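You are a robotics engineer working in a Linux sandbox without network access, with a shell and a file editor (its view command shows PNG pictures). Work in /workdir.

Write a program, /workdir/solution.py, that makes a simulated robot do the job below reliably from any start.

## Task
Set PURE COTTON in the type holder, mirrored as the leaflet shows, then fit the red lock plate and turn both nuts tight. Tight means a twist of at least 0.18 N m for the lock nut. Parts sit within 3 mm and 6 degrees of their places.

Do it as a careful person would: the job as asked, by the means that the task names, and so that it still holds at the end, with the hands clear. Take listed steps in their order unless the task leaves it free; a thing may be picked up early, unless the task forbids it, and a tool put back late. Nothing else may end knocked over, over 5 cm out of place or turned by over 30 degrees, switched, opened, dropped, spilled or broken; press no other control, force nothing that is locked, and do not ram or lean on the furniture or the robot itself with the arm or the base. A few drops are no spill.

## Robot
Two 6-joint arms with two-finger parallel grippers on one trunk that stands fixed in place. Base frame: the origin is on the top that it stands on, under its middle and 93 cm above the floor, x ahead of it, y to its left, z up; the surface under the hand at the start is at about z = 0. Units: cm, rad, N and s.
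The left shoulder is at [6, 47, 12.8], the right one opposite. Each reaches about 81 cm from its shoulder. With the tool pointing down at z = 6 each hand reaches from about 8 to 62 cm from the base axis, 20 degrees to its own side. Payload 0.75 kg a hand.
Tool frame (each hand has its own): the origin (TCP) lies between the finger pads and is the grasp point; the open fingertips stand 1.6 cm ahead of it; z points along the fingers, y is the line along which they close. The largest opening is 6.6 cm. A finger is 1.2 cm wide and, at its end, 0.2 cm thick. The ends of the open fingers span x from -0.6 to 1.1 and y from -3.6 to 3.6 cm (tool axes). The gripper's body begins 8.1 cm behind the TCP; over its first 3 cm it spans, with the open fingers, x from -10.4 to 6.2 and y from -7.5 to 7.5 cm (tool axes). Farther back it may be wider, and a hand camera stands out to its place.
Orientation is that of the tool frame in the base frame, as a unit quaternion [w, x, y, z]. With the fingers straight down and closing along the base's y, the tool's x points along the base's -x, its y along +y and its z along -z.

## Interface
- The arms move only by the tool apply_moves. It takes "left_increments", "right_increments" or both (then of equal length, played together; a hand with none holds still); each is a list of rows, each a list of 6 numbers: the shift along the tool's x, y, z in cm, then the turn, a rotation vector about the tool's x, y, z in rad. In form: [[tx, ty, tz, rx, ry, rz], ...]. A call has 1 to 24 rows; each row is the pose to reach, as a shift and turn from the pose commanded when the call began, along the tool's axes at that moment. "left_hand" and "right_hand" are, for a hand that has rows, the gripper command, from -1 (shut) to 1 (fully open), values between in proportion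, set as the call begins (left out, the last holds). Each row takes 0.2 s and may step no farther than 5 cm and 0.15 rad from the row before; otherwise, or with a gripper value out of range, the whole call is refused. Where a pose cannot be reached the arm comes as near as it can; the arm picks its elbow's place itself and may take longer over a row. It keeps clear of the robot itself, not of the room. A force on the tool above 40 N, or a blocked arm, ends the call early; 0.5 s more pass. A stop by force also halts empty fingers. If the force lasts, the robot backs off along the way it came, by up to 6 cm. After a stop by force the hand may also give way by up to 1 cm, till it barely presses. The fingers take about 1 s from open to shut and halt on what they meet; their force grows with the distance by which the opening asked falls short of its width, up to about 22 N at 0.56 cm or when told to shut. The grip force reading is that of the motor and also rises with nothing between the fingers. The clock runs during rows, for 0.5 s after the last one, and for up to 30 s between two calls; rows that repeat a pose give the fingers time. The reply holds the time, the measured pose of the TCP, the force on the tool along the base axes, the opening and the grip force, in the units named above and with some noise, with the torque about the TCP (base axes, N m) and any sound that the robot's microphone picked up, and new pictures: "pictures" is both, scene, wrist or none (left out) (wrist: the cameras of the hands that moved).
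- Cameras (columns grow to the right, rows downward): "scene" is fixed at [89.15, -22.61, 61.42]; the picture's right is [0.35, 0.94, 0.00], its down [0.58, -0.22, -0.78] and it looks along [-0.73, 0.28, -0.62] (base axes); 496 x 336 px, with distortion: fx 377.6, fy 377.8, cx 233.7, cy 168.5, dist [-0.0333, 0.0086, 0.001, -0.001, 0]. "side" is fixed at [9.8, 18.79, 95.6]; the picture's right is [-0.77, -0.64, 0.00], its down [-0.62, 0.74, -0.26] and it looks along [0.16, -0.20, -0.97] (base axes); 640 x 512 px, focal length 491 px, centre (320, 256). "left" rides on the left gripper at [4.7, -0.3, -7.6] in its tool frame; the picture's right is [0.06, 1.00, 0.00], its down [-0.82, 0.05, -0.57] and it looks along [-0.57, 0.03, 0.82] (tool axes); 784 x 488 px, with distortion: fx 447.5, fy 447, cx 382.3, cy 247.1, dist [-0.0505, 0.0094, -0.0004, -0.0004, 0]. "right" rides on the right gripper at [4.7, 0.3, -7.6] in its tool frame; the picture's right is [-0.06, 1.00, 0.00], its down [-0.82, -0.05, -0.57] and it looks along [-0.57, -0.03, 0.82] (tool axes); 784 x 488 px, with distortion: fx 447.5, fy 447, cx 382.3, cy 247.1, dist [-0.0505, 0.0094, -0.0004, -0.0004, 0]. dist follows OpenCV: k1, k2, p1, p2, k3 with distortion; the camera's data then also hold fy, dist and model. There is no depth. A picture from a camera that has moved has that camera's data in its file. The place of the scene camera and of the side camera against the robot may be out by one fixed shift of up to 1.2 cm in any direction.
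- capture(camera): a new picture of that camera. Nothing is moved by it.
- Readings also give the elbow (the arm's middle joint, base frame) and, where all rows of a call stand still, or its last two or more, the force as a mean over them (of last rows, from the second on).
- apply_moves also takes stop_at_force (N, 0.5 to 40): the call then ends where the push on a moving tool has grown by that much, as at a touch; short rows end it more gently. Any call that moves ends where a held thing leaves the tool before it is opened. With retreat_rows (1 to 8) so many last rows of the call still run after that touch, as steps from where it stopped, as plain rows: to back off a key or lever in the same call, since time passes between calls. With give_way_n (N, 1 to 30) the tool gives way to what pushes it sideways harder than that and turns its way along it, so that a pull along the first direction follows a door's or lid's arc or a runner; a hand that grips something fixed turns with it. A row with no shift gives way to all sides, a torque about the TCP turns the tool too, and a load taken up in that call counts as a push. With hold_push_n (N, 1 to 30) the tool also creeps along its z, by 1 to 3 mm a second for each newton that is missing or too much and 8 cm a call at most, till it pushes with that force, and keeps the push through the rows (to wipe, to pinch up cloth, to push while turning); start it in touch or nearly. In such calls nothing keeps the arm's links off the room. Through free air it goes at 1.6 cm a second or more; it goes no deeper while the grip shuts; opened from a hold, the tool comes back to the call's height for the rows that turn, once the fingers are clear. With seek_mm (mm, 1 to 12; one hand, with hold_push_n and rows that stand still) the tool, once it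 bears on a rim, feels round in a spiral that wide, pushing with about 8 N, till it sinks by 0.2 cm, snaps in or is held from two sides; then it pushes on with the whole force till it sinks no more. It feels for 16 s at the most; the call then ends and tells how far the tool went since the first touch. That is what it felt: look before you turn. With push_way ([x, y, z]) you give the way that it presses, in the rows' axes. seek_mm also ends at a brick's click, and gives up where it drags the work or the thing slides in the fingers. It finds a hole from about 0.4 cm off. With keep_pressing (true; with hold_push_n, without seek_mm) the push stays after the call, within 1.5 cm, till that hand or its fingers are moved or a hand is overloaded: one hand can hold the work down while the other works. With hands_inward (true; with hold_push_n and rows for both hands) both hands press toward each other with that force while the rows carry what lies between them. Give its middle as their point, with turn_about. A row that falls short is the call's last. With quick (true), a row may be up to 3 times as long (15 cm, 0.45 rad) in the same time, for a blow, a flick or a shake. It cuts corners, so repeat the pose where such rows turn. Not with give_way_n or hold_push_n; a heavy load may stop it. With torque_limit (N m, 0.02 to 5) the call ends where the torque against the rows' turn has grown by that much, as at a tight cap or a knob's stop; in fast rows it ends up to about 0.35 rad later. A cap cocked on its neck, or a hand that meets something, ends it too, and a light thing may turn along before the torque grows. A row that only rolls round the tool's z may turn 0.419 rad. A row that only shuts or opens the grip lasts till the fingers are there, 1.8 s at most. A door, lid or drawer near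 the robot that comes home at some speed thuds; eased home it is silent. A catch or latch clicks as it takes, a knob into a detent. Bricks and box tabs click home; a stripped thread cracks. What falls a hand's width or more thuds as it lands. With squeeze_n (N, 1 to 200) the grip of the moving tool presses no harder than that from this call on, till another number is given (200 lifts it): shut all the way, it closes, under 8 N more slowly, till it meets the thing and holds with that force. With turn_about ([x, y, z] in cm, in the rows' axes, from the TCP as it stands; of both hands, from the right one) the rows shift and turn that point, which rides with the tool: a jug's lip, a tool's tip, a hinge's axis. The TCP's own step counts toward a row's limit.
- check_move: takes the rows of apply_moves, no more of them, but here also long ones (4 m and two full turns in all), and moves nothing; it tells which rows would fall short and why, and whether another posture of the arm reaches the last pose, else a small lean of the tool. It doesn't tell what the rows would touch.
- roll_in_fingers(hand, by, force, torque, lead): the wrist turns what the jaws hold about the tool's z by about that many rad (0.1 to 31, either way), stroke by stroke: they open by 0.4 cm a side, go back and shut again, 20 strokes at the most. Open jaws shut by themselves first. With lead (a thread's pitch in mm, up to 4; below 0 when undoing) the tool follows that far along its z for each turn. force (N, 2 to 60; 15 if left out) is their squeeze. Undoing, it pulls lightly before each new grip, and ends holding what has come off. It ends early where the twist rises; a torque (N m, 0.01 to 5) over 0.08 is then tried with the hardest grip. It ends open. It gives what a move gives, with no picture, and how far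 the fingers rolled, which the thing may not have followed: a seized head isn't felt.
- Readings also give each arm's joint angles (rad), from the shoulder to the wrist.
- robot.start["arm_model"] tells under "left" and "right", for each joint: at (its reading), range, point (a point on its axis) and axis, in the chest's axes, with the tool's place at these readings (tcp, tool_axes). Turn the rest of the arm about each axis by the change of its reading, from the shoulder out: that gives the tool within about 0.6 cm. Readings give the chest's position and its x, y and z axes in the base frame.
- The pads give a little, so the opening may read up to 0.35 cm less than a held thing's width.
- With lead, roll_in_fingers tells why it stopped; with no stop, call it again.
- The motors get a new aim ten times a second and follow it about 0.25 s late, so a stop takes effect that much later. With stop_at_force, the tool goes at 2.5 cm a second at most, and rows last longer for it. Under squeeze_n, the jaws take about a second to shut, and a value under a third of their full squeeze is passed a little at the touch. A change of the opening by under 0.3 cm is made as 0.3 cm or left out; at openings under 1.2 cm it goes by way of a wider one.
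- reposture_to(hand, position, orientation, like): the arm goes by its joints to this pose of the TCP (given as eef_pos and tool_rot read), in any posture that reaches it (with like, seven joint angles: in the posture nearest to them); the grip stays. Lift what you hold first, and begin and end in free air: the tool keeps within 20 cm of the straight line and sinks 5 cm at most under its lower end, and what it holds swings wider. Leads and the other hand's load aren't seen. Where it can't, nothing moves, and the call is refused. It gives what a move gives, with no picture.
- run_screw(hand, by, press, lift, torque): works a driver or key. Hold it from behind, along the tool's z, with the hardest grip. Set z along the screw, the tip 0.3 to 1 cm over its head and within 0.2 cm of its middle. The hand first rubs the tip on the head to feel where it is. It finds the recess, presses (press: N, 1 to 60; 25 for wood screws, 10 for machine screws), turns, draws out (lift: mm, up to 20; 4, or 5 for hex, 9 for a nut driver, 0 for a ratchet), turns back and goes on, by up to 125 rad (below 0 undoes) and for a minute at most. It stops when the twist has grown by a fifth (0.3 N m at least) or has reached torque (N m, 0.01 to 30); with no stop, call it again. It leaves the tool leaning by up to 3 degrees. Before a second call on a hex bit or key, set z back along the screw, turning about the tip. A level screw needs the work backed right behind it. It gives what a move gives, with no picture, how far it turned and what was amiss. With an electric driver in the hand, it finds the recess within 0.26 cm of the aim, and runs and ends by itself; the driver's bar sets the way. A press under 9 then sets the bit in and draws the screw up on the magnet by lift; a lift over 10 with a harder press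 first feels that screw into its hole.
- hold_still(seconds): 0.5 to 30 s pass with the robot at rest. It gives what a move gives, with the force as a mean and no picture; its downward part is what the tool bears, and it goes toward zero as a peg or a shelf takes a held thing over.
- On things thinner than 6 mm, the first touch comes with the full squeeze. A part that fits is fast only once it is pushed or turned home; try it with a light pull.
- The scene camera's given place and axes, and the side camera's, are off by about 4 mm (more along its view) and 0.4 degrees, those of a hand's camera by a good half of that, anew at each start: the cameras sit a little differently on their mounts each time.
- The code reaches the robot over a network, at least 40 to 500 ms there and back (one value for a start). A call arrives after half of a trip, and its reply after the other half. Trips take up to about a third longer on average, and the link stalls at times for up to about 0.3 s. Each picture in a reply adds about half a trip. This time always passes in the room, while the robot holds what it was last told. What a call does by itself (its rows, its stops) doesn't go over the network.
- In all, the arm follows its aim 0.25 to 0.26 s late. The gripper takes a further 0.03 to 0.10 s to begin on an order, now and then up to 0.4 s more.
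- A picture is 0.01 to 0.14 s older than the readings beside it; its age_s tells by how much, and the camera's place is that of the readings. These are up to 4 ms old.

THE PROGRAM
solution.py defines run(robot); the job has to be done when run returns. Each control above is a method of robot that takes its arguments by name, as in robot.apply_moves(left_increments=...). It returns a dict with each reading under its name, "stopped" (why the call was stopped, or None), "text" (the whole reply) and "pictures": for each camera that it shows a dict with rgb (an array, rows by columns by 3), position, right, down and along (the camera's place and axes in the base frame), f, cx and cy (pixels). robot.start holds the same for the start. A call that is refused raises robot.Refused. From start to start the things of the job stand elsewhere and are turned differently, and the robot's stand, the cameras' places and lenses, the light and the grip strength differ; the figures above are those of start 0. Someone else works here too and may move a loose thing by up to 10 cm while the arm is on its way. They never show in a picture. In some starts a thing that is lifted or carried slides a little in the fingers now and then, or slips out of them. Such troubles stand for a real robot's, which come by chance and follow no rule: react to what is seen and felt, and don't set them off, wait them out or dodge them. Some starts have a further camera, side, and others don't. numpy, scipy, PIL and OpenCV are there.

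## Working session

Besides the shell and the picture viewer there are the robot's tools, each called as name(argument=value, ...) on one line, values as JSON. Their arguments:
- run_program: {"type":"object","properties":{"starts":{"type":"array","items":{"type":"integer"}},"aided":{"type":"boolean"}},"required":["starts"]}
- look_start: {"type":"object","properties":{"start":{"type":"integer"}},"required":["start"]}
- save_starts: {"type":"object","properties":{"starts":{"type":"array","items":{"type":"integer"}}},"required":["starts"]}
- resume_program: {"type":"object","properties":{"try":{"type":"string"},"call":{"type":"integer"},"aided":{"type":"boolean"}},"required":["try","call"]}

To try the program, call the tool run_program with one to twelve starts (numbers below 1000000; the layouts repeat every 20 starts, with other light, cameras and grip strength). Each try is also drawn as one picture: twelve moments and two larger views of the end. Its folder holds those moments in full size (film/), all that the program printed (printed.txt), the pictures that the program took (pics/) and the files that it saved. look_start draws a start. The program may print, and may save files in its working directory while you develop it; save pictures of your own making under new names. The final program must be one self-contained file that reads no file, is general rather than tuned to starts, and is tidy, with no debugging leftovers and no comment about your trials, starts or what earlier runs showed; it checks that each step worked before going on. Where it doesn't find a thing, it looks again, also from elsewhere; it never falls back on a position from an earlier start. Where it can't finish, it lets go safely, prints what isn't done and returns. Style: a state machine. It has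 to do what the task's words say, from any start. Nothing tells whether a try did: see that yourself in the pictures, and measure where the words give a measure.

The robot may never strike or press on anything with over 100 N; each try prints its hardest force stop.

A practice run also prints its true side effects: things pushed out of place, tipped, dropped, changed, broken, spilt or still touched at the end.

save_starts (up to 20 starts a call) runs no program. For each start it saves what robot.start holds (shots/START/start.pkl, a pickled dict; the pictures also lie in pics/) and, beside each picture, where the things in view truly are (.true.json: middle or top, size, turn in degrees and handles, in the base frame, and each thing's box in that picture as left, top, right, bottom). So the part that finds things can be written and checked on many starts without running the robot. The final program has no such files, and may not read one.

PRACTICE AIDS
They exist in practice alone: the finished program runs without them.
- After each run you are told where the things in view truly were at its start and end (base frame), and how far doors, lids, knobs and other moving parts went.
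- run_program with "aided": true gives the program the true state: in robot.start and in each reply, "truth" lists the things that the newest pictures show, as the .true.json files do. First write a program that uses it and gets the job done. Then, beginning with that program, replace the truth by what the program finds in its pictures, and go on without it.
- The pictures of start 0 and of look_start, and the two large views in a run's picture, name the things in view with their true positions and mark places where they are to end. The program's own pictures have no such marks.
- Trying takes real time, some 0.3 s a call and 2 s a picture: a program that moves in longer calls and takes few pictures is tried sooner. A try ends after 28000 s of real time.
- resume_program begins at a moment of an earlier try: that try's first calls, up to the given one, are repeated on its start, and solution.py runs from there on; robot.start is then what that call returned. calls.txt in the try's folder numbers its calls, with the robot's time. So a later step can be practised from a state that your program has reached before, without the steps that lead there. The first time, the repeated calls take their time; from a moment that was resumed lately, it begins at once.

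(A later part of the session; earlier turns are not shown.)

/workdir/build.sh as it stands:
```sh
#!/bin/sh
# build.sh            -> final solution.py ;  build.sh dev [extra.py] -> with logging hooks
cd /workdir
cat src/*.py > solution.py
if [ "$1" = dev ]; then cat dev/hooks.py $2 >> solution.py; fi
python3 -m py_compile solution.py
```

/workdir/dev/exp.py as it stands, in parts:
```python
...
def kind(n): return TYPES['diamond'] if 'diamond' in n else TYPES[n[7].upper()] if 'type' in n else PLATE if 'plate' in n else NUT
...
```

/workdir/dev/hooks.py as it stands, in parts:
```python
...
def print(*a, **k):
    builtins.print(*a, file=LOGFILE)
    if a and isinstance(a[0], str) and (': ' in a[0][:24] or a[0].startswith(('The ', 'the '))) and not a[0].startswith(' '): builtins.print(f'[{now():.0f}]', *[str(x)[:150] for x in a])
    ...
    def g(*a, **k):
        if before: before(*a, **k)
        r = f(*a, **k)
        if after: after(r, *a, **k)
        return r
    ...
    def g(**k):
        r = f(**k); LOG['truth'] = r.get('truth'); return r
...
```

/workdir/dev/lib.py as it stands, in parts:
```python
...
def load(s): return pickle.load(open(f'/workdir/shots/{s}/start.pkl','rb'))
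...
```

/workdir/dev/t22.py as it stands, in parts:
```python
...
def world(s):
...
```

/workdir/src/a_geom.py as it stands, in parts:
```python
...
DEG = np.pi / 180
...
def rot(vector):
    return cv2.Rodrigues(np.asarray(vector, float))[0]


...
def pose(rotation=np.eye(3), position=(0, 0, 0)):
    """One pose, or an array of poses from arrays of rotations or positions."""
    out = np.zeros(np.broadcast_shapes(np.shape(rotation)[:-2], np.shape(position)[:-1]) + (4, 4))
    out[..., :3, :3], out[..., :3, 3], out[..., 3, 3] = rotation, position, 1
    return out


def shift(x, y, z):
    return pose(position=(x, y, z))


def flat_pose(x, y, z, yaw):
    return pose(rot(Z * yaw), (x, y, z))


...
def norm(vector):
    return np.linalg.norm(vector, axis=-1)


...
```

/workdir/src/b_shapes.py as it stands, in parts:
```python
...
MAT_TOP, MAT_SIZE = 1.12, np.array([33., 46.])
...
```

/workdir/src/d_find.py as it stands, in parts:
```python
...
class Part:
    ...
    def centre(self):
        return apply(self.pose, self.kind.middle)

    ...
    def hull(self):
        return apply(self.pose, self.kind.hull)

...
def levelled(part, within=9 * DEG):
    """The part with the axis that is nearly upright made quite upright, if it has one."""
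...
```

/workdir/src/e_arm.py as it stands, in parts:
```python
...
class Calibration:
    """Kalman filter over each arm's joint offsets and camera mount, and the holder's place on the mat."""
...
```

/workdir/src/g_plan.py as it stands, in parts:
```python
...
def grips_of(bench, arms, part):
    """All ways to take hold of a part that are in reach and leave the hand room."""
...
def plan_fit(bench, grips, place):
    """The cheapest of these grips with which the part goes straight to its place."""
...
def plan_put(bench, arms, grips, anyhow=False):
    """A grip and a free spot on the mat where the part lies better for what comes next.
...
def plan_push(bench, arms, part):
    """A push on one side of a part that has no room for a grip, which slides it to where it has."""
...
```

View /workdir/runs/044_start224/film.png

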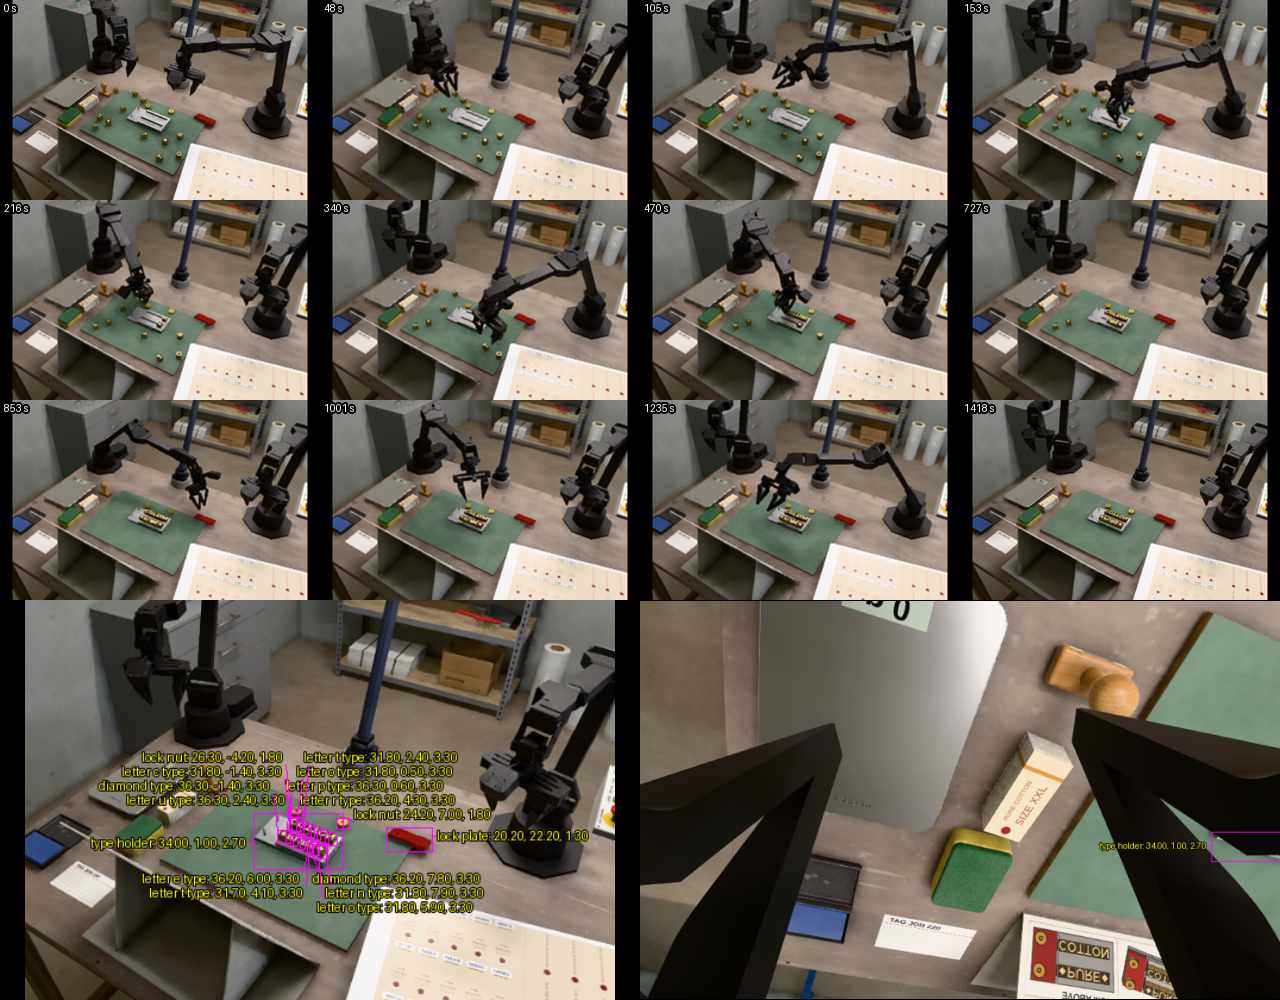

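```bash
cd /workdir && cat src/d_find.py
```

```text
# ---------------------------------------------------------------- finding things in pictures

class Part:
    """A loose part. It is not `sure` while only a patch of its colour has been seen."""

    def __init__(self, kind, T, sure=True, distance=0.):
        self.kind, self.pose, self.sure, self.distance = kind, T, sure, distance

    @property
    def centre(self):
        return apply(self.pose, self.kind.middle)

    @property
    def hull(self):
        return apply(self.pose, self.kind.hull)

    @property
    def upright(self):
        return self.sure and self.kind.fitting > 0 and tilt_of(self.pose) < 6 * DEG


GROUND = np.arange(0, 70, 0.25), np.arange(-42, 42, 0.25)
GROUND_POINTS = np.stack(np.meshgrid(*GROUND, [0.]), -1)[:, :, 0]


def beyond_mat(mat, points):
    """How far points lie outside the mat's edge; negative on the mat."""
    return box_distance(apply(inv(mat), points)[..., :2], -MAT_SIZE / 2, MAT_SIZE / 2)


def best_rectangle(evidence, size, yaws, z):
    """The rectangle on the ground with most evidence inside and least around it: (score, pose)."""
    steps = np.arange(-int(2 * norm(size)) - 6, int(2 * norm(size)) + 7) / 4
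    spots = np.stack(np.meshgrid(steps, steps), -1)
    best = -1, None
    for yaw in yaws:
        outside = box_distance(spots @ rot(Z * yaw)[:2, :2], -size / 2, size / 2)
        kernel = np.clip(-4 * outside, -1, 1) * (outside < 1.5)
        score = cv2.filter2D(evidence.astype(np.float32), -1, kernel / abs(kernel).sum(), borderType=cv2.BORDER_CONSTANT)
        at = np.unravel_index(score.argmax(), score.shape)
        if score[at] > best[0]:
            best = score[at], flat_pose(*GROUND_POINTS[at][:2], z, yaw)
    return best


def find_mat(views):
    green, seen = np.moveaxis([view.rectify(view.green, shift(0, 0, MAT_TOP), *GROUND) for view in views], 1, 0)
    share = (green * seen).sum(0) / np.maximum(seen.sum(0), 1)
    evidence = (np.minimum(3 * share, 1.5) - 0.5) * seen.any(0)
    score, mat = best_rectangle(evidence, MAT_SIZE, np.arange(-12, 13) * DEG, 0)
    return mat if score > 0.25 else None


def find_holder(view, mat):
    """The holder's rough pose, which may be half a turn out, as the grey rectangle on the mat."""
    evidence = np.where(view.green, -1., np.where(view.brass | view.red, 0.4, 1))
    evidence, seen = view.rectify(evidence, shift(0, 0, MAT_TOP + FLOOR), *GROUND)
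    on_mat = np.clip(-beyond_mat(mat, GROUND_POINTS) / 2, 0, 1)
    evidence = np.where(evidence > 0, evidence * on_mat, 2 * evidence) * seen
    score, holder = best_rectangle(evidence, HOLDER_SIZE + 0.6, np.arange(0, 180, 3) * DEG, MAT_TOP)
    return holder if score > 0.3 else None


class Glyphs:
    """Every type's face in every turn, to be matched with pictures of a plane at ten pixels a cm."""
    HALF = 13

    def __init__(self):
        steps = np.arange(-self.HALF, self.HALF + 1) / 10
        spots = np.stack(np.meshgrid(steps, steps), -1)
        self.entries = [(kind, yaw) for kind in TYPES.values() for yaw in np.arange(0, kind.period - 0.01, 7.5 * DEG)]
        masks, faces = [], []
        for kind, yaw in self.entries:
            own = spots @ rot(Z * yaw)[:2, :2]
            mask = (abs(own) < kind.size[:2] / 2 - 0.05).all(-1)
            face = cv2.remap(cv2.GaussianBlur(kind.glyph, (0, 0), 2.5), np.float32(own * 40 + 59.5), None, cv2.INTER_LINEAR)
            masks.append(mask.ravel() / np.sqrt(mask.sum()))
            faces.append(unit(((face - face[mask].mean()) * mask).ravel()))
        self.masks, self.faces = np.float32(masks).T, np.float32(faces).T

    def read(self, view, plane, half_extent):
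        """Faces that lie in the plane this near to its origin, best first: (score, kind, the type's pose)."""
        xs, ys = (np.arange(-count, count + 1) / 10 for count in np.int32(np.multiply(half_extent, 10)) + self.HALF)
        grey = cv2.GaussianBlur(view.grey, (0, 0), view.scale(plane[:3, 3]) / 30)
        (grey, seen), (brass, _) = (view.rectify(image, plane, xs, ys) for image in (grey, view.warm))
        whole = cv2.erode(np.uint8(seen), cv2.getStructuringElement(cv2.MORPH_ELLIPSE, (19, 19))) > 0
        spots = np.argwhere(((cv2.blur(brass, (13, 13)) > 0.85) & whole)[self.HALF:-self.HALF, self.HALF:-self.HALF])
        if not len(spots):
            return []
        windows = np.lib.stride_tricks.sliding_window_view(grey - grey.mean(), (2 * self.HALF + 1,) * 2)
        patches = windows[spots[:, 0], spots[:, 1]].reshape(len(spots), -1)
        contrast = patches ** 2 @ np.float32(self.masks > 0) - (patches @ self.masks) ** 2
        scores = patches @ self.faces / np.sqrt(np.maximum(contrast, 0) + 3000)
        best, found = scores.max(1), []
        while best.max() > 0.55:
            at = best.argmax()
            kind, yaw = self.entries[scores[at].argmax()]
            row, column = spots[at] + self.HALF
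            found.append((best[at], kind, plane @ flat_pose(xs[column], ys[row], -TYPE_HEIGHT, yaw)))
            best[norm(spots - spots[at]) < 15] = 0
        return found


GLYPHS = Glyphs()
ON_LEVEL = np.array([0.4, 0.4, 0.1, 0.01, 0.01, 0.12])


def fitted(view, kind, T, spread=ON_LEVEL, reaches=(6, 4, 3, 2), cover=()):
    body = Body(kind.shape, T, spread)
    fit(view, [body], reaches, cover)
    return body


def fitted_any_way(view, kind, T, spread=ON_LEVEL, reaches=(6, 4, 3, 2), cover=()):
    """The best fit of a part in this pose, or turned to another in which it looks nearly the same."""
    body = fitted(view, kind, T, spread, reaches, cover)
    return max([body] + [fitted(view, kind, body.pose @ turn, spread, reaches, cover) for turn in kind.alike], key=lambda body: body.score)


def filled(view, kind, T):
    """How much of the part's silhouette has its colour; nothing if too little of it is in sight."""
    shadow = view.shadow(apply(T, kind.hull))
    seen = shadow & view.clear
    return (view.red if kind is PLATE else view.warm)[seen].mean() if seen.sum() > 0.75 * shadow.sum() else 0


def patches_of(view, mask):
    """The connected patches of a mask."""
    mask = cv2.morphologyEx(np.uint8(mask & view.clear), cv2.MORPH_OPEN, np.ones((3, 3)))
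    count, labels, stats, _ = cv2.connectedComponentsWithStats(cv2.morphologyEx(mask, cv2.MORPH_CLOSE, np.ones((5, 5))))
    return [labels == k for k in range(1, count) if stats[k, cv2.CC_STAT_AREA] > 200]


def lumps_of(view, patch):
    """The middle pixels of those parts of a patch that are wide enough to be a type or a nut."""
    solid = np.uint8(binary_fill_holes(patch))
    scale = view.scale(view.on_plane(np.argwhere(patch).mean(0)[::-1], MAT_TOP + 1)[0])
    width = cv2.GaussianBlur(cv2.distanceTransform(solid, cv2.DIST_L2, 5), (0, 0), 0.3 * scale) / scale
    while width.max() > 0.42:
        row, column = np.unravel_index(width.argmax(), width.shape)
        yield np.array([column, row], float)
        cv2.circle(width, (int(column), int(row)), int(2.3 * scale), 0, -1)


def resting_point(view, pixel, mat, height):
    """The point that a pixel shows, taking it to be this high over the mat or the table."""
    point = view.on_plane(pixel, MAT_TOP + height)[0]
    return point if beyond_mat(mat, point) < 0 else view.on_plane(pixel, height)[0]


def find_types(view, mat, patch):
    """The types in a patch that stand on the mat."""
    footprint = view.on_plane(np.argwhere(patch)[::5, ::-1], MAT_TOP + TYPE_HEIGHT)
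    low, high = footprint.min(0), footprint.max(0)
    for _, kind, T in GLYPHS.read(view, shift(*(low + high) / 2), np.clip((high - low)[:2] / 2 - 0.4, 0.2, 6)):
        if beyond_mat(mat, T[:3, 3]) < 0.8:
            body = fitted_any_way(view, kind, T, reaches=(3, 2, 2))
            if body.score > 0.5 and filled(view, kind, body.pose) > 0.85:
                yield Part(kind, body.pose)


def find_flat(view, mat, kind, patch, middle):
    """The nut or the plate if that, lying flat on the mat, is what the patch shows there."""
    point = view.on_plane(middle, MAT_TOP + kind.middle[2])[0]
    starts = [shift(*point - kind.middle)]
    if kind is PLATE:
        (x, y), sides, angle = cv2.minAreaRect(np.float32(view.on_plane(np.argwhere(patch)[::3, ::-1], point[2])[:, :2]))
        middle, unseen = flat_pose(x, y, MAT_TOP, angle * DEG + (sides[0] > sides[1]) * np.pi / 2), kind.size[1] - max(sides)
        starts = [middle @ shift(0, share * unseen, 0) for share in (0, -0.5, 0.5)]
    spread = ON_LEVEL * (1, 1, 1, 1, 1, kind is PLATE)
    body = max((fitted_any_way(view, kind, T, spread, (10, 6, 3, 2)) for T in starts), key=lambda body: body.score)
    if body.score > (0.7 if kind is PLATE else 0.6) and filled(view, kind, body.pose) > 0.85 and beyond_mat(mat, body.pose[:3, 3]) < -0.4:
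        return Part(kind, body.pose)


def uncovered(view, parts):
    """The pixels that none of these parts fills."""
    free = np.ones(view.clear.shape, bool)
    for part in parts:
        free &= ~view.shadow(part.hull, 1 + 0.22 * view.scale(part.centre))
    return free


def find_parts(view, mat, known):
    """The parts in the picture besides the known ones; what does not lie as usual comes back unsure."""
    def unsure(kind, pixel):
        return Part(kind, shift(*resting_point(view, pixel, mat, kind.middle[2]) - kind.middle), sure=False)

    ground = apply(inv(mat), view.ground(MAT_TOP))[..., :2]
    near = (ground > -MAT_SIZE / 2 - (12, 8)).all(-1) & (ground < MAT_SIZE / 2 + (4.6, 12)).all(-1)
    brass = near & (view.brass | view.warm & (abs(ground) < MAT_SIZE / 2 - 0.9).all(-1))
    brass &= uncovered(view, [part for part in known if part.kind is not PLATE])
    found = [part for patch in patches_of(view, brass) for part in find_types(view, mat, patch)]
    for patch in patches_of(view, brass & uncovered(view, found)):
        for middle in lumps_of(view, patch):
            found.append(find_flat(view, mat, NUT, patch, middle) or unsure(BLOCK, middle))
    for patch in patches_of(view, near & view.red & uncovered(view, known)):
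        middle = np.argwhere(patch).mean(0)[::-1]
        if patch.sum() > 12 * view.scale(view.on_plane(middle, MAT_TOP)[0]) ** 2:
            found.append(find_flat(view, mat, PLATE, patch, middle) or unsure(PLATE, middle))
    for part in found:
        part.distance = norm(part.centre - view.pose[:3, 3])
    return found


def apart(view, one, other):
    """How far apart two sightings are across the line of sight; a plate's middle is less certain."""
    if (one.kind is PLATE) != (other.kind is PLATE):
        return np.inf
    return norm(view.project(one.centre) - view.project(other.centre)) / view.scale(one.centre) / (3 if one.kind is PLATE else 1)


def levelled(part, within=9 * DEG):
    """The part with the axis that is nearly upright made quite upright, if it has one."""
    axes = np.vstack([part.pose[:3, :3].T, -part.pose[:3, :3].T])
    up = axes[axes[:, 2].argmax()]
    if up[2] > np.cos(within):
        part.pose = pose(turn_between(up, Z) @ part.pose[:3, :3], part.centre) @ shift(*-part.kind.middle)
    return part


def read_block(block, views, outward):
    """The type that a block is, if a view shows its face, and whether it is clear which side that is.

    Else it stays a block, whose face is taken to be the side that was least seen to be plain.
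    """
    faces, guesses, steps = [], [], np.linspace(-0.6, 0.6, 13)
    for k, sign in itertools.product(range(3), (1, -1)):
        normal, along = sign * np.eye(3)[k], np.eye(3)[k - 1]
        size = np.roll(block.kind.size, 1 - k)[[0, 2, 1]]
        plane = block.pose @ pose(np.c_[along, np.cross(normal, along), normal], block.kind.middle + normal * size[2] / 2)
        contrasts = []
        for view in views:
            grey, seen = view.rectify(view.grey, plane, steps, steps)
            if angle_between(plane[:3, 2], view.pose[:3, 3] - plane[:3, 3]) < 74 * DEG and seen.all():
                contrasts.append(np.ptp(np.log(np.percentile(grey, (12, 88)) + 10)))
                for score, kind, T in GLYPHS.read(view, plane @ shift(0, 0, 0.08), (0.4, 0.4))[:1]:
                    askew = wrap(yaw_of(inv(plane) @ T), np.pi / 2)
                    if score > 0.68 and abs(askew) < 17 * DEG and contrasts[-1] > 0.3:
                        faces.append((score, Part(kind, T @ pose(rot(-Z * askew)))))
        unplain = min(contrasts, default=0.55 if plane[2, 2] > -0.8 else 0.42)
        likely = min(unplain, 0.7) * (1 if size[2] > 1.8 else 0.6) + 0.02 * plane[:3, 2] @ outward
        guesses.append((likely, Part(block_kind(size), plane @ shift(0, 0, -size[2]))))
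    ranked = sorted(faces or guesses, key=lambda option: -option[0])
    return ranked[0][1], bool(faces) or ranked[0][0] > ranked[1][0] + 0.07


def attitudes(most_tilt, yaws):
    """Rotations that tilt a part by up to so many degrees in all directions, in each of these yaws."""
    tilts = [rot(Z * way) @ X * tilt * DEG for tilt in range(0, most_tilt + 1, 11)
             for way in np.linspace(0, 2 * np.pi, int(33 * np.sin(tilt * DEG)) + 1, endpoint=False)]
    return [rot(tilt) @ rot(Z * yaw * DEG) for tilt in tilts for yaw in yaws]


def meeting_point(views, pixels, weights):
    """The point nearest to the lines of sight through these pixels."""
    eyes = np.array([view.pose[:3, 3] for view in views])
    rays = unit(np.array([view.on_plane(pixel, 0)[0] for view, pixel in zip(views, pixels)]) - eyes)
    across = (np.eye(3) - rays[:, :, None] * rays[:, None]) * np.reshape(weights, (-1, 1, 1))
    return np.linalg.lstsq(across.sum(0), np.einsum('nij,nj->i', across, eyes), rcond=None)[0]


def fit_in_all(views, part, rounds):
    """Move a part till it agrees with pictures from different sides; returns how well it does."""
    kind = part.kind
    for spread, reaches in [((0.25, 0.1), (7, 5, 3))] * rounds + [((0.1, 0.012), (4, 2))]:
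        bodies = [fitted(view, kind, part.pose, np.repeat(spread, 3), reaches) for view in views]
        weights = [body.score ** 4 + 1e-3 for body in bodies]
        centre = meeting_point(views, [view.project(apply(body.pose, kind.middle)) for view, body in zip(views, bodies)], weights)
        turn = np.average([rotvec(body.pose[:3, :3] @ part.pose[:3, :3].T) for body in bodies], 0, weights)
        part.pose = pose(rot(turn) @ part.pose[:3, :3], centre) @ shift(*-kind.middle)
    scores = sorted(body.score * filled(view, kind, body.pose) for view, body in zip(views, bodies))
    return np.mean(scores[len(views) > 2:])


def likely_poses(views, kind, point):
    """The attitudes and places near a point in which a part's edges best meet those of the pictures."""
    options = []
    for R in {BLOCK: attitudes(55, range(0, 90, 10)), NUT: attitudes(176, [0]), PLATE: attitudes(33, range(0, 180, 6))}[kind]:
        body = Body(kind.shape, pose(R, point) @ shift(*-kind.middle))
        edges = [visible_edges(view, view.pose, body, [])[1:] for view in views]
        if min(len(pixels) for pixels, _ in edges) > 20:
            best = [best_shifts(view, pixels[::2], normals[::2], int((1.6 if kind is PLATE else 1.1) * view.scale(point)), keep=1)[0]
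                    for view, (pixels, normals) in zip(views, edges)]
            scores = np.array([score for score, _, _ in best])
            centre = meeting_point(views, [view.project(point) + by for view, (_, _, by) in zip(views, best)], scores ** 4 + 1e-4)
            options.append((scores.sum(), Part(kind, pose(R, centre) @ shift(*-kind.middle))))
    parts = [part for _, part in sorted(options, key=lambda option: -option[0])]
    return parts[:8] + [part for part in parts[8:] if tilt_of(part.pose) < DEG][:3]


def identify(views, vague, point):
    """The part, lying in any way near a point, that pictures from different sides show best: (score, part)."""
    def best_of(parts, rounds):
        return max(((fit_in_all(views, part, rounds), part) for part in parts), key=lambda option: option[0], default=(0, None))

    options = []
    for kind in [PLATE] if vague is PLATE else [BLOCK, NUT]:
        score, part = best_of(likely_poses(views, kind, point), 2)
        if part and kind is BLOCK:
            middle = part.pose @ shift(*kind.middle)
            kinds = [block_kind(np.roll((width, 2.16, 2.16), k)) for width in (1.65, 1.85, 2.05) for k in range(3)]
            score, part = best_of([Part(kind, middle @ shift(*-kind.middle)) for kind in kinds], 2)
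        elif part:
            flips = [part.pose @ pose(rot(axis * np.pi), kind.middle) @ shift(*-kind.middle) for axis in (0 * X, X, Y, Z)]
            score, part = best_of([Part(kind, T) for T in flips if kind is NUT or T[2, 2] >= 0], 1)
        options.append((score, part))
    return max(options, key=lambda option: option[0])


def searched(view, part, spread, reach, cover):
    """The best fit of a part that may have been shifted over its level by some pixels."""
    bodies = []
    for camera in [view.pose] + camera_guesses(view, [Body(part.kind.shape, part.pose)], reach, cover=cover):
        moved = apply(view.pose @ inv(camera), part.centre)
        start = shift(*view.on_plane(view.project(moved), part.centre[2])[0] - part.centre) @ part.pose
        bodies.append(fitted(view, part.kind, start, spread, cover=cover))
    return fitted_any_way(view, part.kind, max(bodies, key=lambda body: body.score).pose, spread, cover=cover)


def searched_flat_nut(view, centre, *search):
    """The best fit of a nut that lies flat, which is upside down if the collar shows on top."""
    upright, over = (searched(view, Part(NUT, pose(rot(X * angle), centre) @ shift(*-NUT.middle)), *search) for angle in (0, np.pi))
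    collar = Body(NUT_COLLAR, over.pose)
    fit(view, [collar], (2,))
    return over if collar.score > 0.65 else upright
```

```bash
cd /workdir && ./build.sh dev && cat dev/show.py && python3 - <<'EOF'
import json,glob,numpy as np
for f in sorted(glob.glob('/workdir/runs/044_start224/pics/*.json')):
    d=json.load(open(f)); p=np.array(d['position']); a=np.array(d['along']); g=p-a*p[2]/a[2]
    if np.linalg.norm(g[:2]-(20,22))<9 and int(f.split('/')[-1][:3])>330: print(f.split('/')[-1],p.round(0),g.round(0))
EOF
```

```text
from exp import *
# show.py RUN i j k ... : views with the known parts drawn
V=runviews(sys.argv[1]); ims=[]
KINDS={**TYPES,'lock plate':PLATE,'lock nut':NUT,'type':BLOCK}
for i in map(int,sys.argv[2:]):
    v=V[i]; d=v.d; B=[Body(KINDS[n].shape,T) for n,T,s in d['parts'] if s]
    if 'seen_load' in d: B.append(Body(KINDS[d['load'][0]].shape,inv(d['mount'])@d['seen_load'],held=True))
    if 'seen_holder' in d: B.append(Body(HOLDER,d['seen_holder']))
    im=v.rgb[:,:,::-1].copy()
    for b in B:
        for p in visible_edges(v,v.pose,b,B)[1]: im[int(round(p[1])),int(round(p[0]))]=(255,0,255)
    ims.append(label(im,f"#{i} {d['state']} t={d['time']:.0f}"))
sheet(ims,2 if len(ims)<5 else 3,sc=1 if len(ims)<5 else .7)
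431_right.json [29. 18. 19.] [17. 23.  0.]
434_right.json [10. 12. 15.] [25. 25. -0.]
452_right.json [28. 13. 27.] [22. 22.  0.]
495_right.json [20.  0. 31.] [21. 13.  0.]
514_right.json [23. 14. 26.] [18. 22.  0.]
532_left.json [20. 24. 28.] [22. 23.  0.]
552_left.json [34. 17. 32.] [28. 24.  0.]
559_left.json [26. 15. 32.] [21. 15.  0.]
565_left.json [23. 13. 30.] [23. 29.  0.]
578_right.json [20. 13. 30.] [20. 22.  0.]
589_right.json [23. 13. 28.] [20. 24.  0.]
597_right.json [23. 11. 30.] [21. 14.  0.]
606_left.json [26. 23. 30.] [22. 25.  0.]
613_left.json [32. 18. 29.] [20. 25.  0.]
627_left.json [29. 15. 31.] [28. 25.  0.]
639_left.json [24. 15. 31.] [21. 23.  0.]
651_right.json [25. 14. 30.] [18. 22.  0.]
667_right.json [24. 15. 28.] [18. 23.  0.]
680_right.json [16. 15. 27.] [21. 21.  0.]
686_left.json [25. 17. 29.] [21. 23.  0.]
```

run_program(starts=[224,244,264], aided=true)

```text
start 224: the program ran to its end; ended at 1475 s after 656 calls; force stops 0; side effects: none; picture: runs/045_start224/film.png
truly, at the start (base frame, cm): type holder middle [34.0, 0.6, 2.7], turned -90.0 degrees; diamond type middle [42.1, 13.5, 2.3], turned 96.0 degrees; letter e type middle [23.6, -25.5, 1.1], turned 0.0 degrees; letter r type middle [36.3, 17.5, 2.3], turned -102.0 degrees; letter u type middle [22.0, -14.4, 2.3], turned -19.0 degrees; letter p type middle [49.9, -16.6, 2.3], turned -38.0 degrees; diamond type middle [45.2, -13.2, 2.3], turned -139.0 degrees; letter n type middle [44.5, -18.7, 2.3], turned -13.0 degrees; letter o type middle [45.6, 21.5, 2.3], turned 110.0 degrees; letter t type middle [43.7, 4.4, 2.3], turned 45.0 degrees; letter t type middle [50.7, 15.8, 2.3], turned 161.0 degrees; letter o type middle [24.4, -8.2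, 2.3], turned 164.0 degrees; letter c type middle [34.5, -12.8, 2.3], turned -118.0 degrees; lock plate middle [20.2, 22.2, 1.3], turned -6.0 degrees; lock nut middle [26.3, -4.2, 1.8], turned -96.0 degrees; lock nut middle [24.2, 7.0, 1.8], turned -100.0 degrees
truly, at the end (base frame, cm): type holder middle [34.0, 1.3, 2.7], turned -92.0 degrees; diamond type middle [36.5, 8.0, 3.3], turned 88.0 degrees; letter e type middle [36.5, 6.2, 3.3], turned -92.0 degrees; letter r type middle [36.4, 4.5, 3.3], turned -92.0 degrees; letter u type middle [36.4, 2.6, 3.3], turned -92.0 degrees; letter p type middle [36.3, 0.8, 3.3], turned -92.0 degrees; diamond type middle [36.2, -1.1, 3.3], turned -91.0 degrees; letter n type middle [32.1, 8.3, 3.3], turned -92.0 degrees; letter o type middle [31.8, 0.9, 3.3], turned -92.0 degrees; letter t type middle [31.9, 4.4, 3.3], turned -92.0 degrees; letter t type middle [31.9, 2.8, 3.3], turned -92.0 degrees; letter o type middle [32.0, 6.3, 3.3], turned 88.0 degrees; letter c type middle [31.7, -1.1, 3.3], turned -92.0 degrees; lock plate middle [33.8, -4.9, 2.5], turned -92.0 degrees; lock nut middle [31.0, -5.8, 3.6], turned -117.0 degrees; lock nut middle [36.6, -6.0, 3.6], turned -174.0 degrees
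[1475] The type is set, the plate is fitted and both nuts are tight.

start 244: the program ran to its end; ended at 1203 s after 615 calls; force stops 0; side effects: none; picture: runs/045_start244/film.png
truly, at the start (base frame, cm): type holder middle [34.0, 0.6, 2.7], turned -90.0 degrees; diamond type middle [42.1, 13.5, 2.3], turned 96.0 degrees; letter e type middle [23.6, -25.5, 1.1], turned 0.0 degrees; letter r type middle [36.3, 17.5, 2.3], turned -102.0 degrees; letter u type middle [22.0, -14.4, 2.3], turned -19.0 degrees; letter p type middle [49.9, -16.6, 2.3], turned -38.0 degrees; diamond type middle [45.2, -13.2, 2.3], turned -139.0 degrees; letter n type middle [44.5, -18.7, 2.3], turned -13.0 degrees; letter o type middle [45.6, 21.5, 2.3], turned 110.0 degrees; letter t type middle [43.7, 4.4, 2.3], turned 45.0 degrees; letter t type middle [50.7, 15.8, 2.3], turned 161.0 degrees; letter o type middle [24.4, -8.2, 2.3], turned 164.0 degrees; letter c type middle [34.5, -12.8, 2.3], turned -118.0 degrees; lock plate middle [20.2, 22.2, 1.3], turned -6.0 degrees; lock nut middle [26.3, -4.2, 1.8], turned -96.0 degrees; lock nut middle [24.2, 7.0, 1.8], turned -100.0 degrees
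truly, at the end (base frame, cm): type holder middle [33.9, 0.8, 2.7], turned -91.0 degrees; diamond type middle [36.3, 7.6, 3.3], turned 89.0 degrees; letter e type middle [36.2, 5.8, 3.3], turned -91.0 degrees; letter r type middle [36.2, 4.1, 3.3], turned -91.0 degrees; letter u type middle [36.2, 2.2, 3.3], turned -91.0 degrees; letter p type middle [36.2, 0.4, 3.3], turned -91.0 degrees; diamond type middle [36.2, -1.6, 3.3], turned -91.0 degrees; letter n type middle [31.8, 7.8, 3.3], turned -91.0 degrees; letter o type middle [31.7, 0.4, 3.3], turned -91.0 degrees; letter t type middle [31.8, 3.9, 3.3], turned -91.0 degrees; letter t type middle [31.7, 2.3, 3.3], turned -91.0 degrees; letter o type middle [31.8, 5.8, 3.3], turned 89.0 degrees; letter c type middle [31.6, -1.6, 3.3], turned -93.0 degrees; lock plate middle [33.9, -5.3, 2.5], turned -91.0 degrees; lock nut middle [31.0, -6.4, 3.6], turned -106.0 degrees; lock nut middle [36.6, -6.4, 3.6], turned -172.0 degrees
[1203] The type is set, the plate is fitted and both nuts are tight.

start 264: the program ran to its end; ended at 1203 s after 654 calls; force stops 0; side effects: none; picture: runs/045_start264/film.png
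truly, at the start (base frame, cm): type holder middle [34.0, 0.6, 2.7], turned -90.0 degrees; diamond type middle [42.1, 13.5, 2.3], turned 96.0 degrees; letter e type middle [23.6, -25.5, 1.1], turned 0.0 degrees; letter r type middle [36.3, 17.5, 2.3], turned -102.0 degrees; letter u type middle [22.0, -14.4, 2.3], turned -19.0 degrees; letter p type middle [49.9, -16.6, 2.3], turned -38.0 degrees; diamond type middle [45.2, -13.2, 2.3], turned -139.0 degrees; letter n type middle [44.5, -18.7, 2.3], turned -13.0 degrees; letter o type middle [45.6, 21.5, 2.3], turned 110.0 degrees; letter t type middle [43.7, 4.4, 2.3], turned 45.0 degrees; letter t type middle [50.7, 15.8, 2.3], turned 161.0 degrees; letter o type middle [24.4, -8.2, 2.3], turned 164.0 degrees; letter c type middle [34.5, -12.8, 2.3], turned -118.0 degrees; lock plate middle [20.2, 22.2, 1.3], turned -6.0 degrees; lock nut middle [26.3, -4.2, 1.8], turned -96.0 degrees; lock nut middle [24.2, 7.0, 1.8], turned -100.0 degrees
truly, at the end (base frame, cm): type holder middle [34.0, 1.2, 2.7], turned -91.0 degrees; diamond type middle [36.3, 8.1, 3.3], turned 89.0 degrees; letter e type middle [36.3, 6.2, 3.3], turned -91.0 degrees; letter r type middle [36.3, 4.5, 3.3], turned -91.0 degrees; letter u type middle [36.3, 2.6, 3.3], turned -91.0 degrees; letter p type middle [36.3, 0.8, 3.3], turned -91.0 degrees; diamond type middle [36.2, -1.1, 3.3], turned -91.0 degrees; letter n type middle [31.9, 8.2, 3.3], turned -91.0 degrees; letter o type middle [31.8, 0.8, 3.3], turned -91.0 degrees; letter t type middle [31.8, 4.4, 3.3], turned -91.0 degrees; letter t type middle [31.8, 2.7, 3.3], turned -91.0 degrees; letter o type middle [31.9, 6.2, 3.3], turned 89.0 degrees; letter c type middle [31.8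, -1.1, 3.3], turned -91.0 degrees; lock plate middle [20.2, 22.2, 1.3], turned 0.0 degrees; lock nut middle [26.3, -4.2, 1.8], turned -96.0 degrees; lock nut middle [24.2, 7.0, 1.8], turned -100.0 degrees
[1203] Not done: the lock plate is not in its place; the lock nut is not in its place; the lock nut is not in its place.
```

```bash
cd /workdir && for s in 224 244 264; do echo == $s; grep -nE "lock plate|identify|^inspect|^begin_survey|^check_holder|confirm None" runs/045_start$s/log.txt | cut -c1-170 | head -70; done; python3 -c "
import json;print([t for t in json.load(open('/workdir/shots/4/pics/000_scene.true.json')) if 'plate' in str(t)])" 2>&1 | cut -c1-600; ls shots/4/pics
```

```text
== 224
17:begin_survey t=36 cpu=4 right
43:      ?lock plate@[20.19 22.6   0.45]y0t0
358:inspect t=453 cpu=20 right
362:      identify 0.78 type@[ 23.01 -25.83   1.29]y0t3
365:      identify 0.79 type@[ 23.04 -25.87   1.26]y90t3
392:inspect t=513 cpu=28 right
396:      identify 0.78 type@[25.84  0.11  2.36]y79t1
399:      identify 0.75 type@[25.84  0.04  2.36]y78t2
635:check_holder t=809 cpu=48 right
652:inspect t=819 cpu=49 right
653:   ?lock plate@[20.19 22.6   0.45]y0t0
656:      identify 0.83 lock plate@[20.34 21.81  1.42]y-1t20
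658:   right lock plate@[20.34 21.81  1.42]y-1t20 -> aside [27.25 16.5   1.12] tilt 0 tooltilt 36 open 6.0 cost 9.6
661:      confirm lock plate@[20.37 21.8   1.39]y-1t20
685:   right lock plate@[27.2  16.38  1.57]y-21t0 -> place tooltilt 30 open 6.6 cost 3.5
688:      confirm lock plate@[27.24 16.38  1.61]y-21t0
731:      place lock plate 0.85 n85 off [-0.01 -0.01 -0.   -0.01 -0.01 -0.  ]
1035:check_holder t=1458 cpu=79 right
1052:      place lock plate 0.87 n155 off [-0.    0.03 -0.    0.01 -0.02 -0.17]
== 244
17:begin_survey t=29 cpu=3 right
54:      ?lock plate@[20.24 22.25  0.45]y0t0
342:inspect t=352 cpu=21 right
346:      identify 0.74 type@[ 23.06 -25.84   1.43]y-2t2
349:      identify 0.82 type@[ 23.1  -25.88   1.3 ]y88t3
374:inspect t=400 cpu=29 right
378:      identify 0.72 type@[26.03  0.02  2.39]y78t1
381:      identify 0.81 type@[26.02  0.03  2.32]y77t2
407:inspect t=446 cpu=38 right
411:      identify 0.74 type@[24.82 -0.05  2.55]y78t0
414:      identify 0.77 type@[24.81 -0.07  2.56]y78t1
441:inspect t=497 cpu=46 right
445:      identify 0.74 type@[25.41  0.23  2.38]y58t2
448:      identify 0.74 type@[25.43  0.23  2.41]y58t1
685:check_holder t=742 cpu=66 right
702:inspect t=750 cpu=67 right
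703:   ?lock plate@[20.24 22.25  0.45]y0t0
706:      identify 0.91 lock plate@[20.37 21.8   1.5 ]y-1t20
708:   right lock plate@[20.37 21.8   1.5 ]y-1t20 -> aside [27.25 16.5   1.12] tilt 0 tooltilt 36 open 6.6 cost 6.1
711:      confirm lock plate@[20.46 21.78  1.5 ]y-1t20
732:   right lock plate@[27.23 16.52  1.62]y-21t0 -> place tooltilt 30 open 6.6 cost 3.5
735:      confirm lock plate@[27.21 16.51  1.66]y-21t0
780:      place lock plate 0.90 n86 off [-0.01 -0.01 -0.   -0.02 -0.   -0.36]
1008:check_holder t=1190 cpu=95 right
1025:      place lock plate 0.90 n153 off [-0.02  0.01  0.    0.01 -0.01 -0.46]
== 264
17:begin_survey t=30 cpu=3 right
53:      ?lock plate@[20.09 22.13  0.45]y0t0
63:      confirm None
67:      confirm None
365:inspect t=375 cpu=22 right
369:      identify 0.81 type@[ 23.02 -25.78   1.41]y-1t1
372:      identify 0.79 type@[ 23.05 -25.78   1.4 ]y-0t1
397:inspect t=423 cpu=30 right
401:      identify 0.77 type@[25.78  0.13  2.3 ]y79t1
654:check_holder t=674 cpu=45 right
671:inspect t=682 cpu=47 right
672:   ?lock plate@[20.09 22.13  0.45]y0t0
675:      identify 0.93 lock plate@[20.29 21.76  1.48]y-1t20
677:   right lock plate@[20.29 21.76  1.48]y-1t20 -> aside [27.25 16.5   1.12] tilt 0 tooltilt 36 open 6.6 cost 6.2
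680:      confirm lock plate@[20.38 21.77  1.32]y-1t20
681:begin_survey t=702 cpu=54 right
682:check_holder t=702 cpu=54 right
714:      lock plate@[20.38 21.77  1.32]y-1t20
723:begin_survey t=765 cpu=59 left
724:check_holder t=765 cpu=59 left
758:      lock plate@[20.38 21.77  1.32]y-1t20
766:begin_survey t=827 cpu=65 right
767:check_holder t=827 cpu=65 right
806:      lock plate@[20.38 21.77  1.32]y-1t20
813:begin_survey t=906 cpu=72 left
814:check_holder t=906 cpu=72 left
849:      lock plate@[20.38 21.77  1.32]y-1t20
858:begin_survey t=972 cpu=78 right
859:check_holder t=972 cpu=78 right
892:      lock plate@[20.38 21.77  1.32]y-1t20
899:begin_survey t=1032 cpu=83 left
900:check_holder t=1032 cpu=83 left
935:      lock plate@[20.38 21.77  1.32]y-1t20
942:begin_survey t=1103 cpu=90 right
943:check_holder t=1103 cpu=90 right
981:      lock plate@[20.38 21.77  1.32]y-1t20
988:begin_survey t=1193 cpu=97 left
990:Not done: the lock plate is not in its place; the lock nut is not in its place; the lock nut is not in its place.
[]
000_left.json
000_left.png
000_left.true.json
000_right.json
000_right.png
000_right.true.json
000_scene.json
000_scene.png
000_scene.true.json
000_side.json
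000_side.png
000_side.true.json
```

```bash
cd /workdir && ./build.sh && nproc && cat dev/exp.py | head -30 && cat > dev/t79.py <<'EOF'
import sys
from t22 import *
from multiprocessing import Pool
# plans on true layouts with measuring errors
def chain(j,p,place):
    b=j.bench; txt=''
    for step in range(5):
        g=grips_of(b,j.arms,p); plan=plan_fit(b,g,place)
        if plan: return txt+'ok'
        plan=plan_put(b,j.arms,g)
        if not plan:
            plan=plan_push(b,j.arms,p)
            if not plan: return txt+f'FAIL({len(g)})'
            txt+='p'; p.pose=plan.spot; continue
        txt+='m'
        p.pose=plan.spot; levelled(p,.7); p.pose[2,3]+=MAT_TOP-p.hull[:,2].min()
    return txt+'LOOP'
def one(s):
    res={}; rng=np.random.default_rng(s)
    for n in range(int(sys.argv[1])):
        j=world(s); b=j.bench
        b.mat=b.mat@flat_pose(*rng.normal(0,.3,2),0,rng.normal(0,.7)*DEG)
        j.calibration.mean[:24]=rng.normal(0,1,24)*np.r_[Calibration.PER_ARM,Calibration.PER_ARM]*.7
        for k,place in enumerate(b.places):
            p=next(p for p in b.parts if p.kind is place.kind); c=p.centre.copy(); key=f'{k}{p.kind.name[:2]}({c[0]:.0f},{c[1]:.0f})'
            lying=not p.upright
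            p.pose=pose(rot(rng.normal(0,1,3)*DEG*(lying,lying,1)),c+rng.normal(0,1,3)*(.3,.3,.2 if lying else .12))@shift(*-c)@p.pose
            if lying: levelled(p)
            res.setdefault(key,[]).append(chain(j,p,place))
            b.parts.remove(p); place.filled=True
    return s,{k:dict(collections.Counter(v)) for k,v in res.items() if set(v)!={'ok'}}
if __name__=='__main__':
    with Pool(4) as P:
        for s,r in P.imap(one,[int(a) for a in sys.argv[2:]] or range(20)): print(s,r,flush=True)
EOF
cd dev && time OMP_NUM_THREADS=1 OPENBLAS_NUM_THREADS=1 timeout 570 python3 t79.py 10
```

```text
2
import sys; sys.path.insert(0,'/workdir/dev')
from lib import *
DOWN=np.diag([-1.,1,-1])
def toolR(yaw=0,pitch=0): return rot(Z*yaw*DEG)@DOWN@rot(Y*pitch*DEG)
class Rec:
    """logs every call"""
    def __init__(s,robot): s._r=robot; s.log=[]; s.start=robot.start; s.Refused=robot.Refused; s.tag=''; s.truth={}; s.note(robot.start)
    def note(s,r):
        if r.get('truth'): s.last_truth=r['truth']
    def __getattr__(s,n):
        f=getattr(s._r,n)
        def g(**k):
            r=f(**k); s.note(r); s.log.append((s.tag,n,k,{a:b for a,b in r.items() if a!='pictures'})); return r
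        return g
class E:
    def __init__(s,robot,cal=None):
        s.robot=Rec(robot); s.link=Link(s.robot); s.cal=Calibration(); s.views=[]
        if cal: s.cal.mean,s.cal.covariance=pickle.load(open(cal,'rb'))
        s.arms={h:Arm(h,s.link,s.cal) for h in('left','right')}
        s.things=robot.start.get('truth')
        if not cal:
            for h,a in s.arms.items(): print('mount',h,a.calibrate_mount(robot.start['pictures'][h]))
            t=s.find('holder')[0]; s.cal.put_holder(flat_pose(*t['centre'][:2],0,t['yaw']*DEG),1.)
    def find(s,n): return [t for t in s.things if n in t['name']]
    def look(s,a,tag=''):
        v=a.look(); v.tag=tag; v.gap=a.gap; v.mount=a.mount(); v.tool=a.tool; v.q=a.read_joints(); v.cmd=a.command; v.readp=a.read_pose()
        s.views.append({k:x for k,x in v.__dict__.items() if k not in('tone','camera_model','_strength')}); s.views[-1]['truth']=s.robot.last_truth
        return v
    def see_holder(s,a,tag='cal',cover=(),v=None):
        v=v or s.look(a,tag); cal=s.cal
0 {'0di(20,21)': {'mok': 10}, '2R(52,9)': {'mmok': 8, 'FAIL(0)': 2}, '4P(44,15)': {'mok': 10}, '12lo(46,1)': {'ok': 9, 'FAIL(0)': 1}}
1 {'2R(18,5)': {'mok': 10}, '8T(54,-3)': {'mok': 10}, '12lo(44,2)': {'ok': 8, 'FAIL(0)': 2}}
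2 {}
3 {'8T(18,-21)': {'mok': 10}, '9T(18,24)': {'mok': 10}, '12lo(50,12)': {'ok': 9, 'FAIL(0)': 1}, '14lo(20,6)': {'FAIL(0)': 3, 'mok': 7}}
4 {'1E(24,-26)': {'mmok': 10}, '12lo(20,22)': {'mok': 6, 'FAIL(0)': 4}, '14lo(24,7)': {'ok': 9, 'FAIL(0)': 1}}
5 {'0di(42,18)': {'mok': 7, 'ok': 3}, '7O(14,6)': {'mmok': 4, 'mok': 6}}
6 {'1E(52,-17)': {'ok': 9, 'mok': 1}, '4P(56,-6)': {'mmok': 10}, '6N(18,-17)': {'mok': 10}, '12lo(51,10)': {'FAIL(0)': 1, 'mok': 9}, '13lo(44,21)': {'mok': 10}, '14lo(49,19)': {'mok': 10}}
7 {'1E(30,-30)': {'mmok': 10}, '2R(14,17)': {'mok': 10}, '11C(39,15)': {'mok': 10}}
8 {'3U(13,-12)': {'mok': 10}, '5di(13,-24)': {'mok': 10}, '10O(29,-30)': {'mmok': 10}, '11C(13,-5)': {'mmok': 10}}
9 {'2R(56,12)': {'mmok': 6, 'FAIL(0)': 4}, '4P(19,-9)': {'mok': 10}, '9T(54,-0)': {'mok': 10}}
10 {}
11 {'1E(54,-13)': {'mok': 5, 'ok': 5}, '3U(33,-25)': {'mmok': 10}, '6N(42,-25)': {'mmok': 10}, '12lo(48,6)': {'mok': 10}}
12 {'7O(19,13)': {'mok': 10}, '9T(27,9)': {'mok': 3, 'ok': 7}, '12lo(47,18)': {'ok': 2, 'mok': 8}}
13 {'5di(32,-30)': {'mmok': 10}}
14 {'0di(19,21)': {'mok': 10}, '2R(30,26)': {'mok': 10}, '6N(41,-25)': {'mmok': 10}, '9T(50,17)': {'ok': 8, 'mok': 2}}
15 {'11C(14,-12)': {'mok': 10}, '12lo(42,2)': {'ok': 9, 'FAIL(0)': 1}}
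16 {'6N(19,-17)': {'mok': 10}, '11C(48,13)': {'ok': 8, 'mok': 2}}
17 {'3U(33,-25)': {'mmok': 10}, '4P(26,26)': {'mok': 10}, '8T(39,-25)': {'mmok': 9, 'FAIL(0)': 1}}
18 {'2R(19,19)': {'mok': 10}, '4P(19,-1)': {'mok': 10}, '11C(44,19)': {'mok': 4, 'ok': 6}}
19 {'7O(13,4)': {'mmok': 10}, '12lo(43,15)': {'pmok': 7, 'FAIL(0)': 3}}
real	5m46.237s
user	10m35.380s
sys	0m29.737s
```

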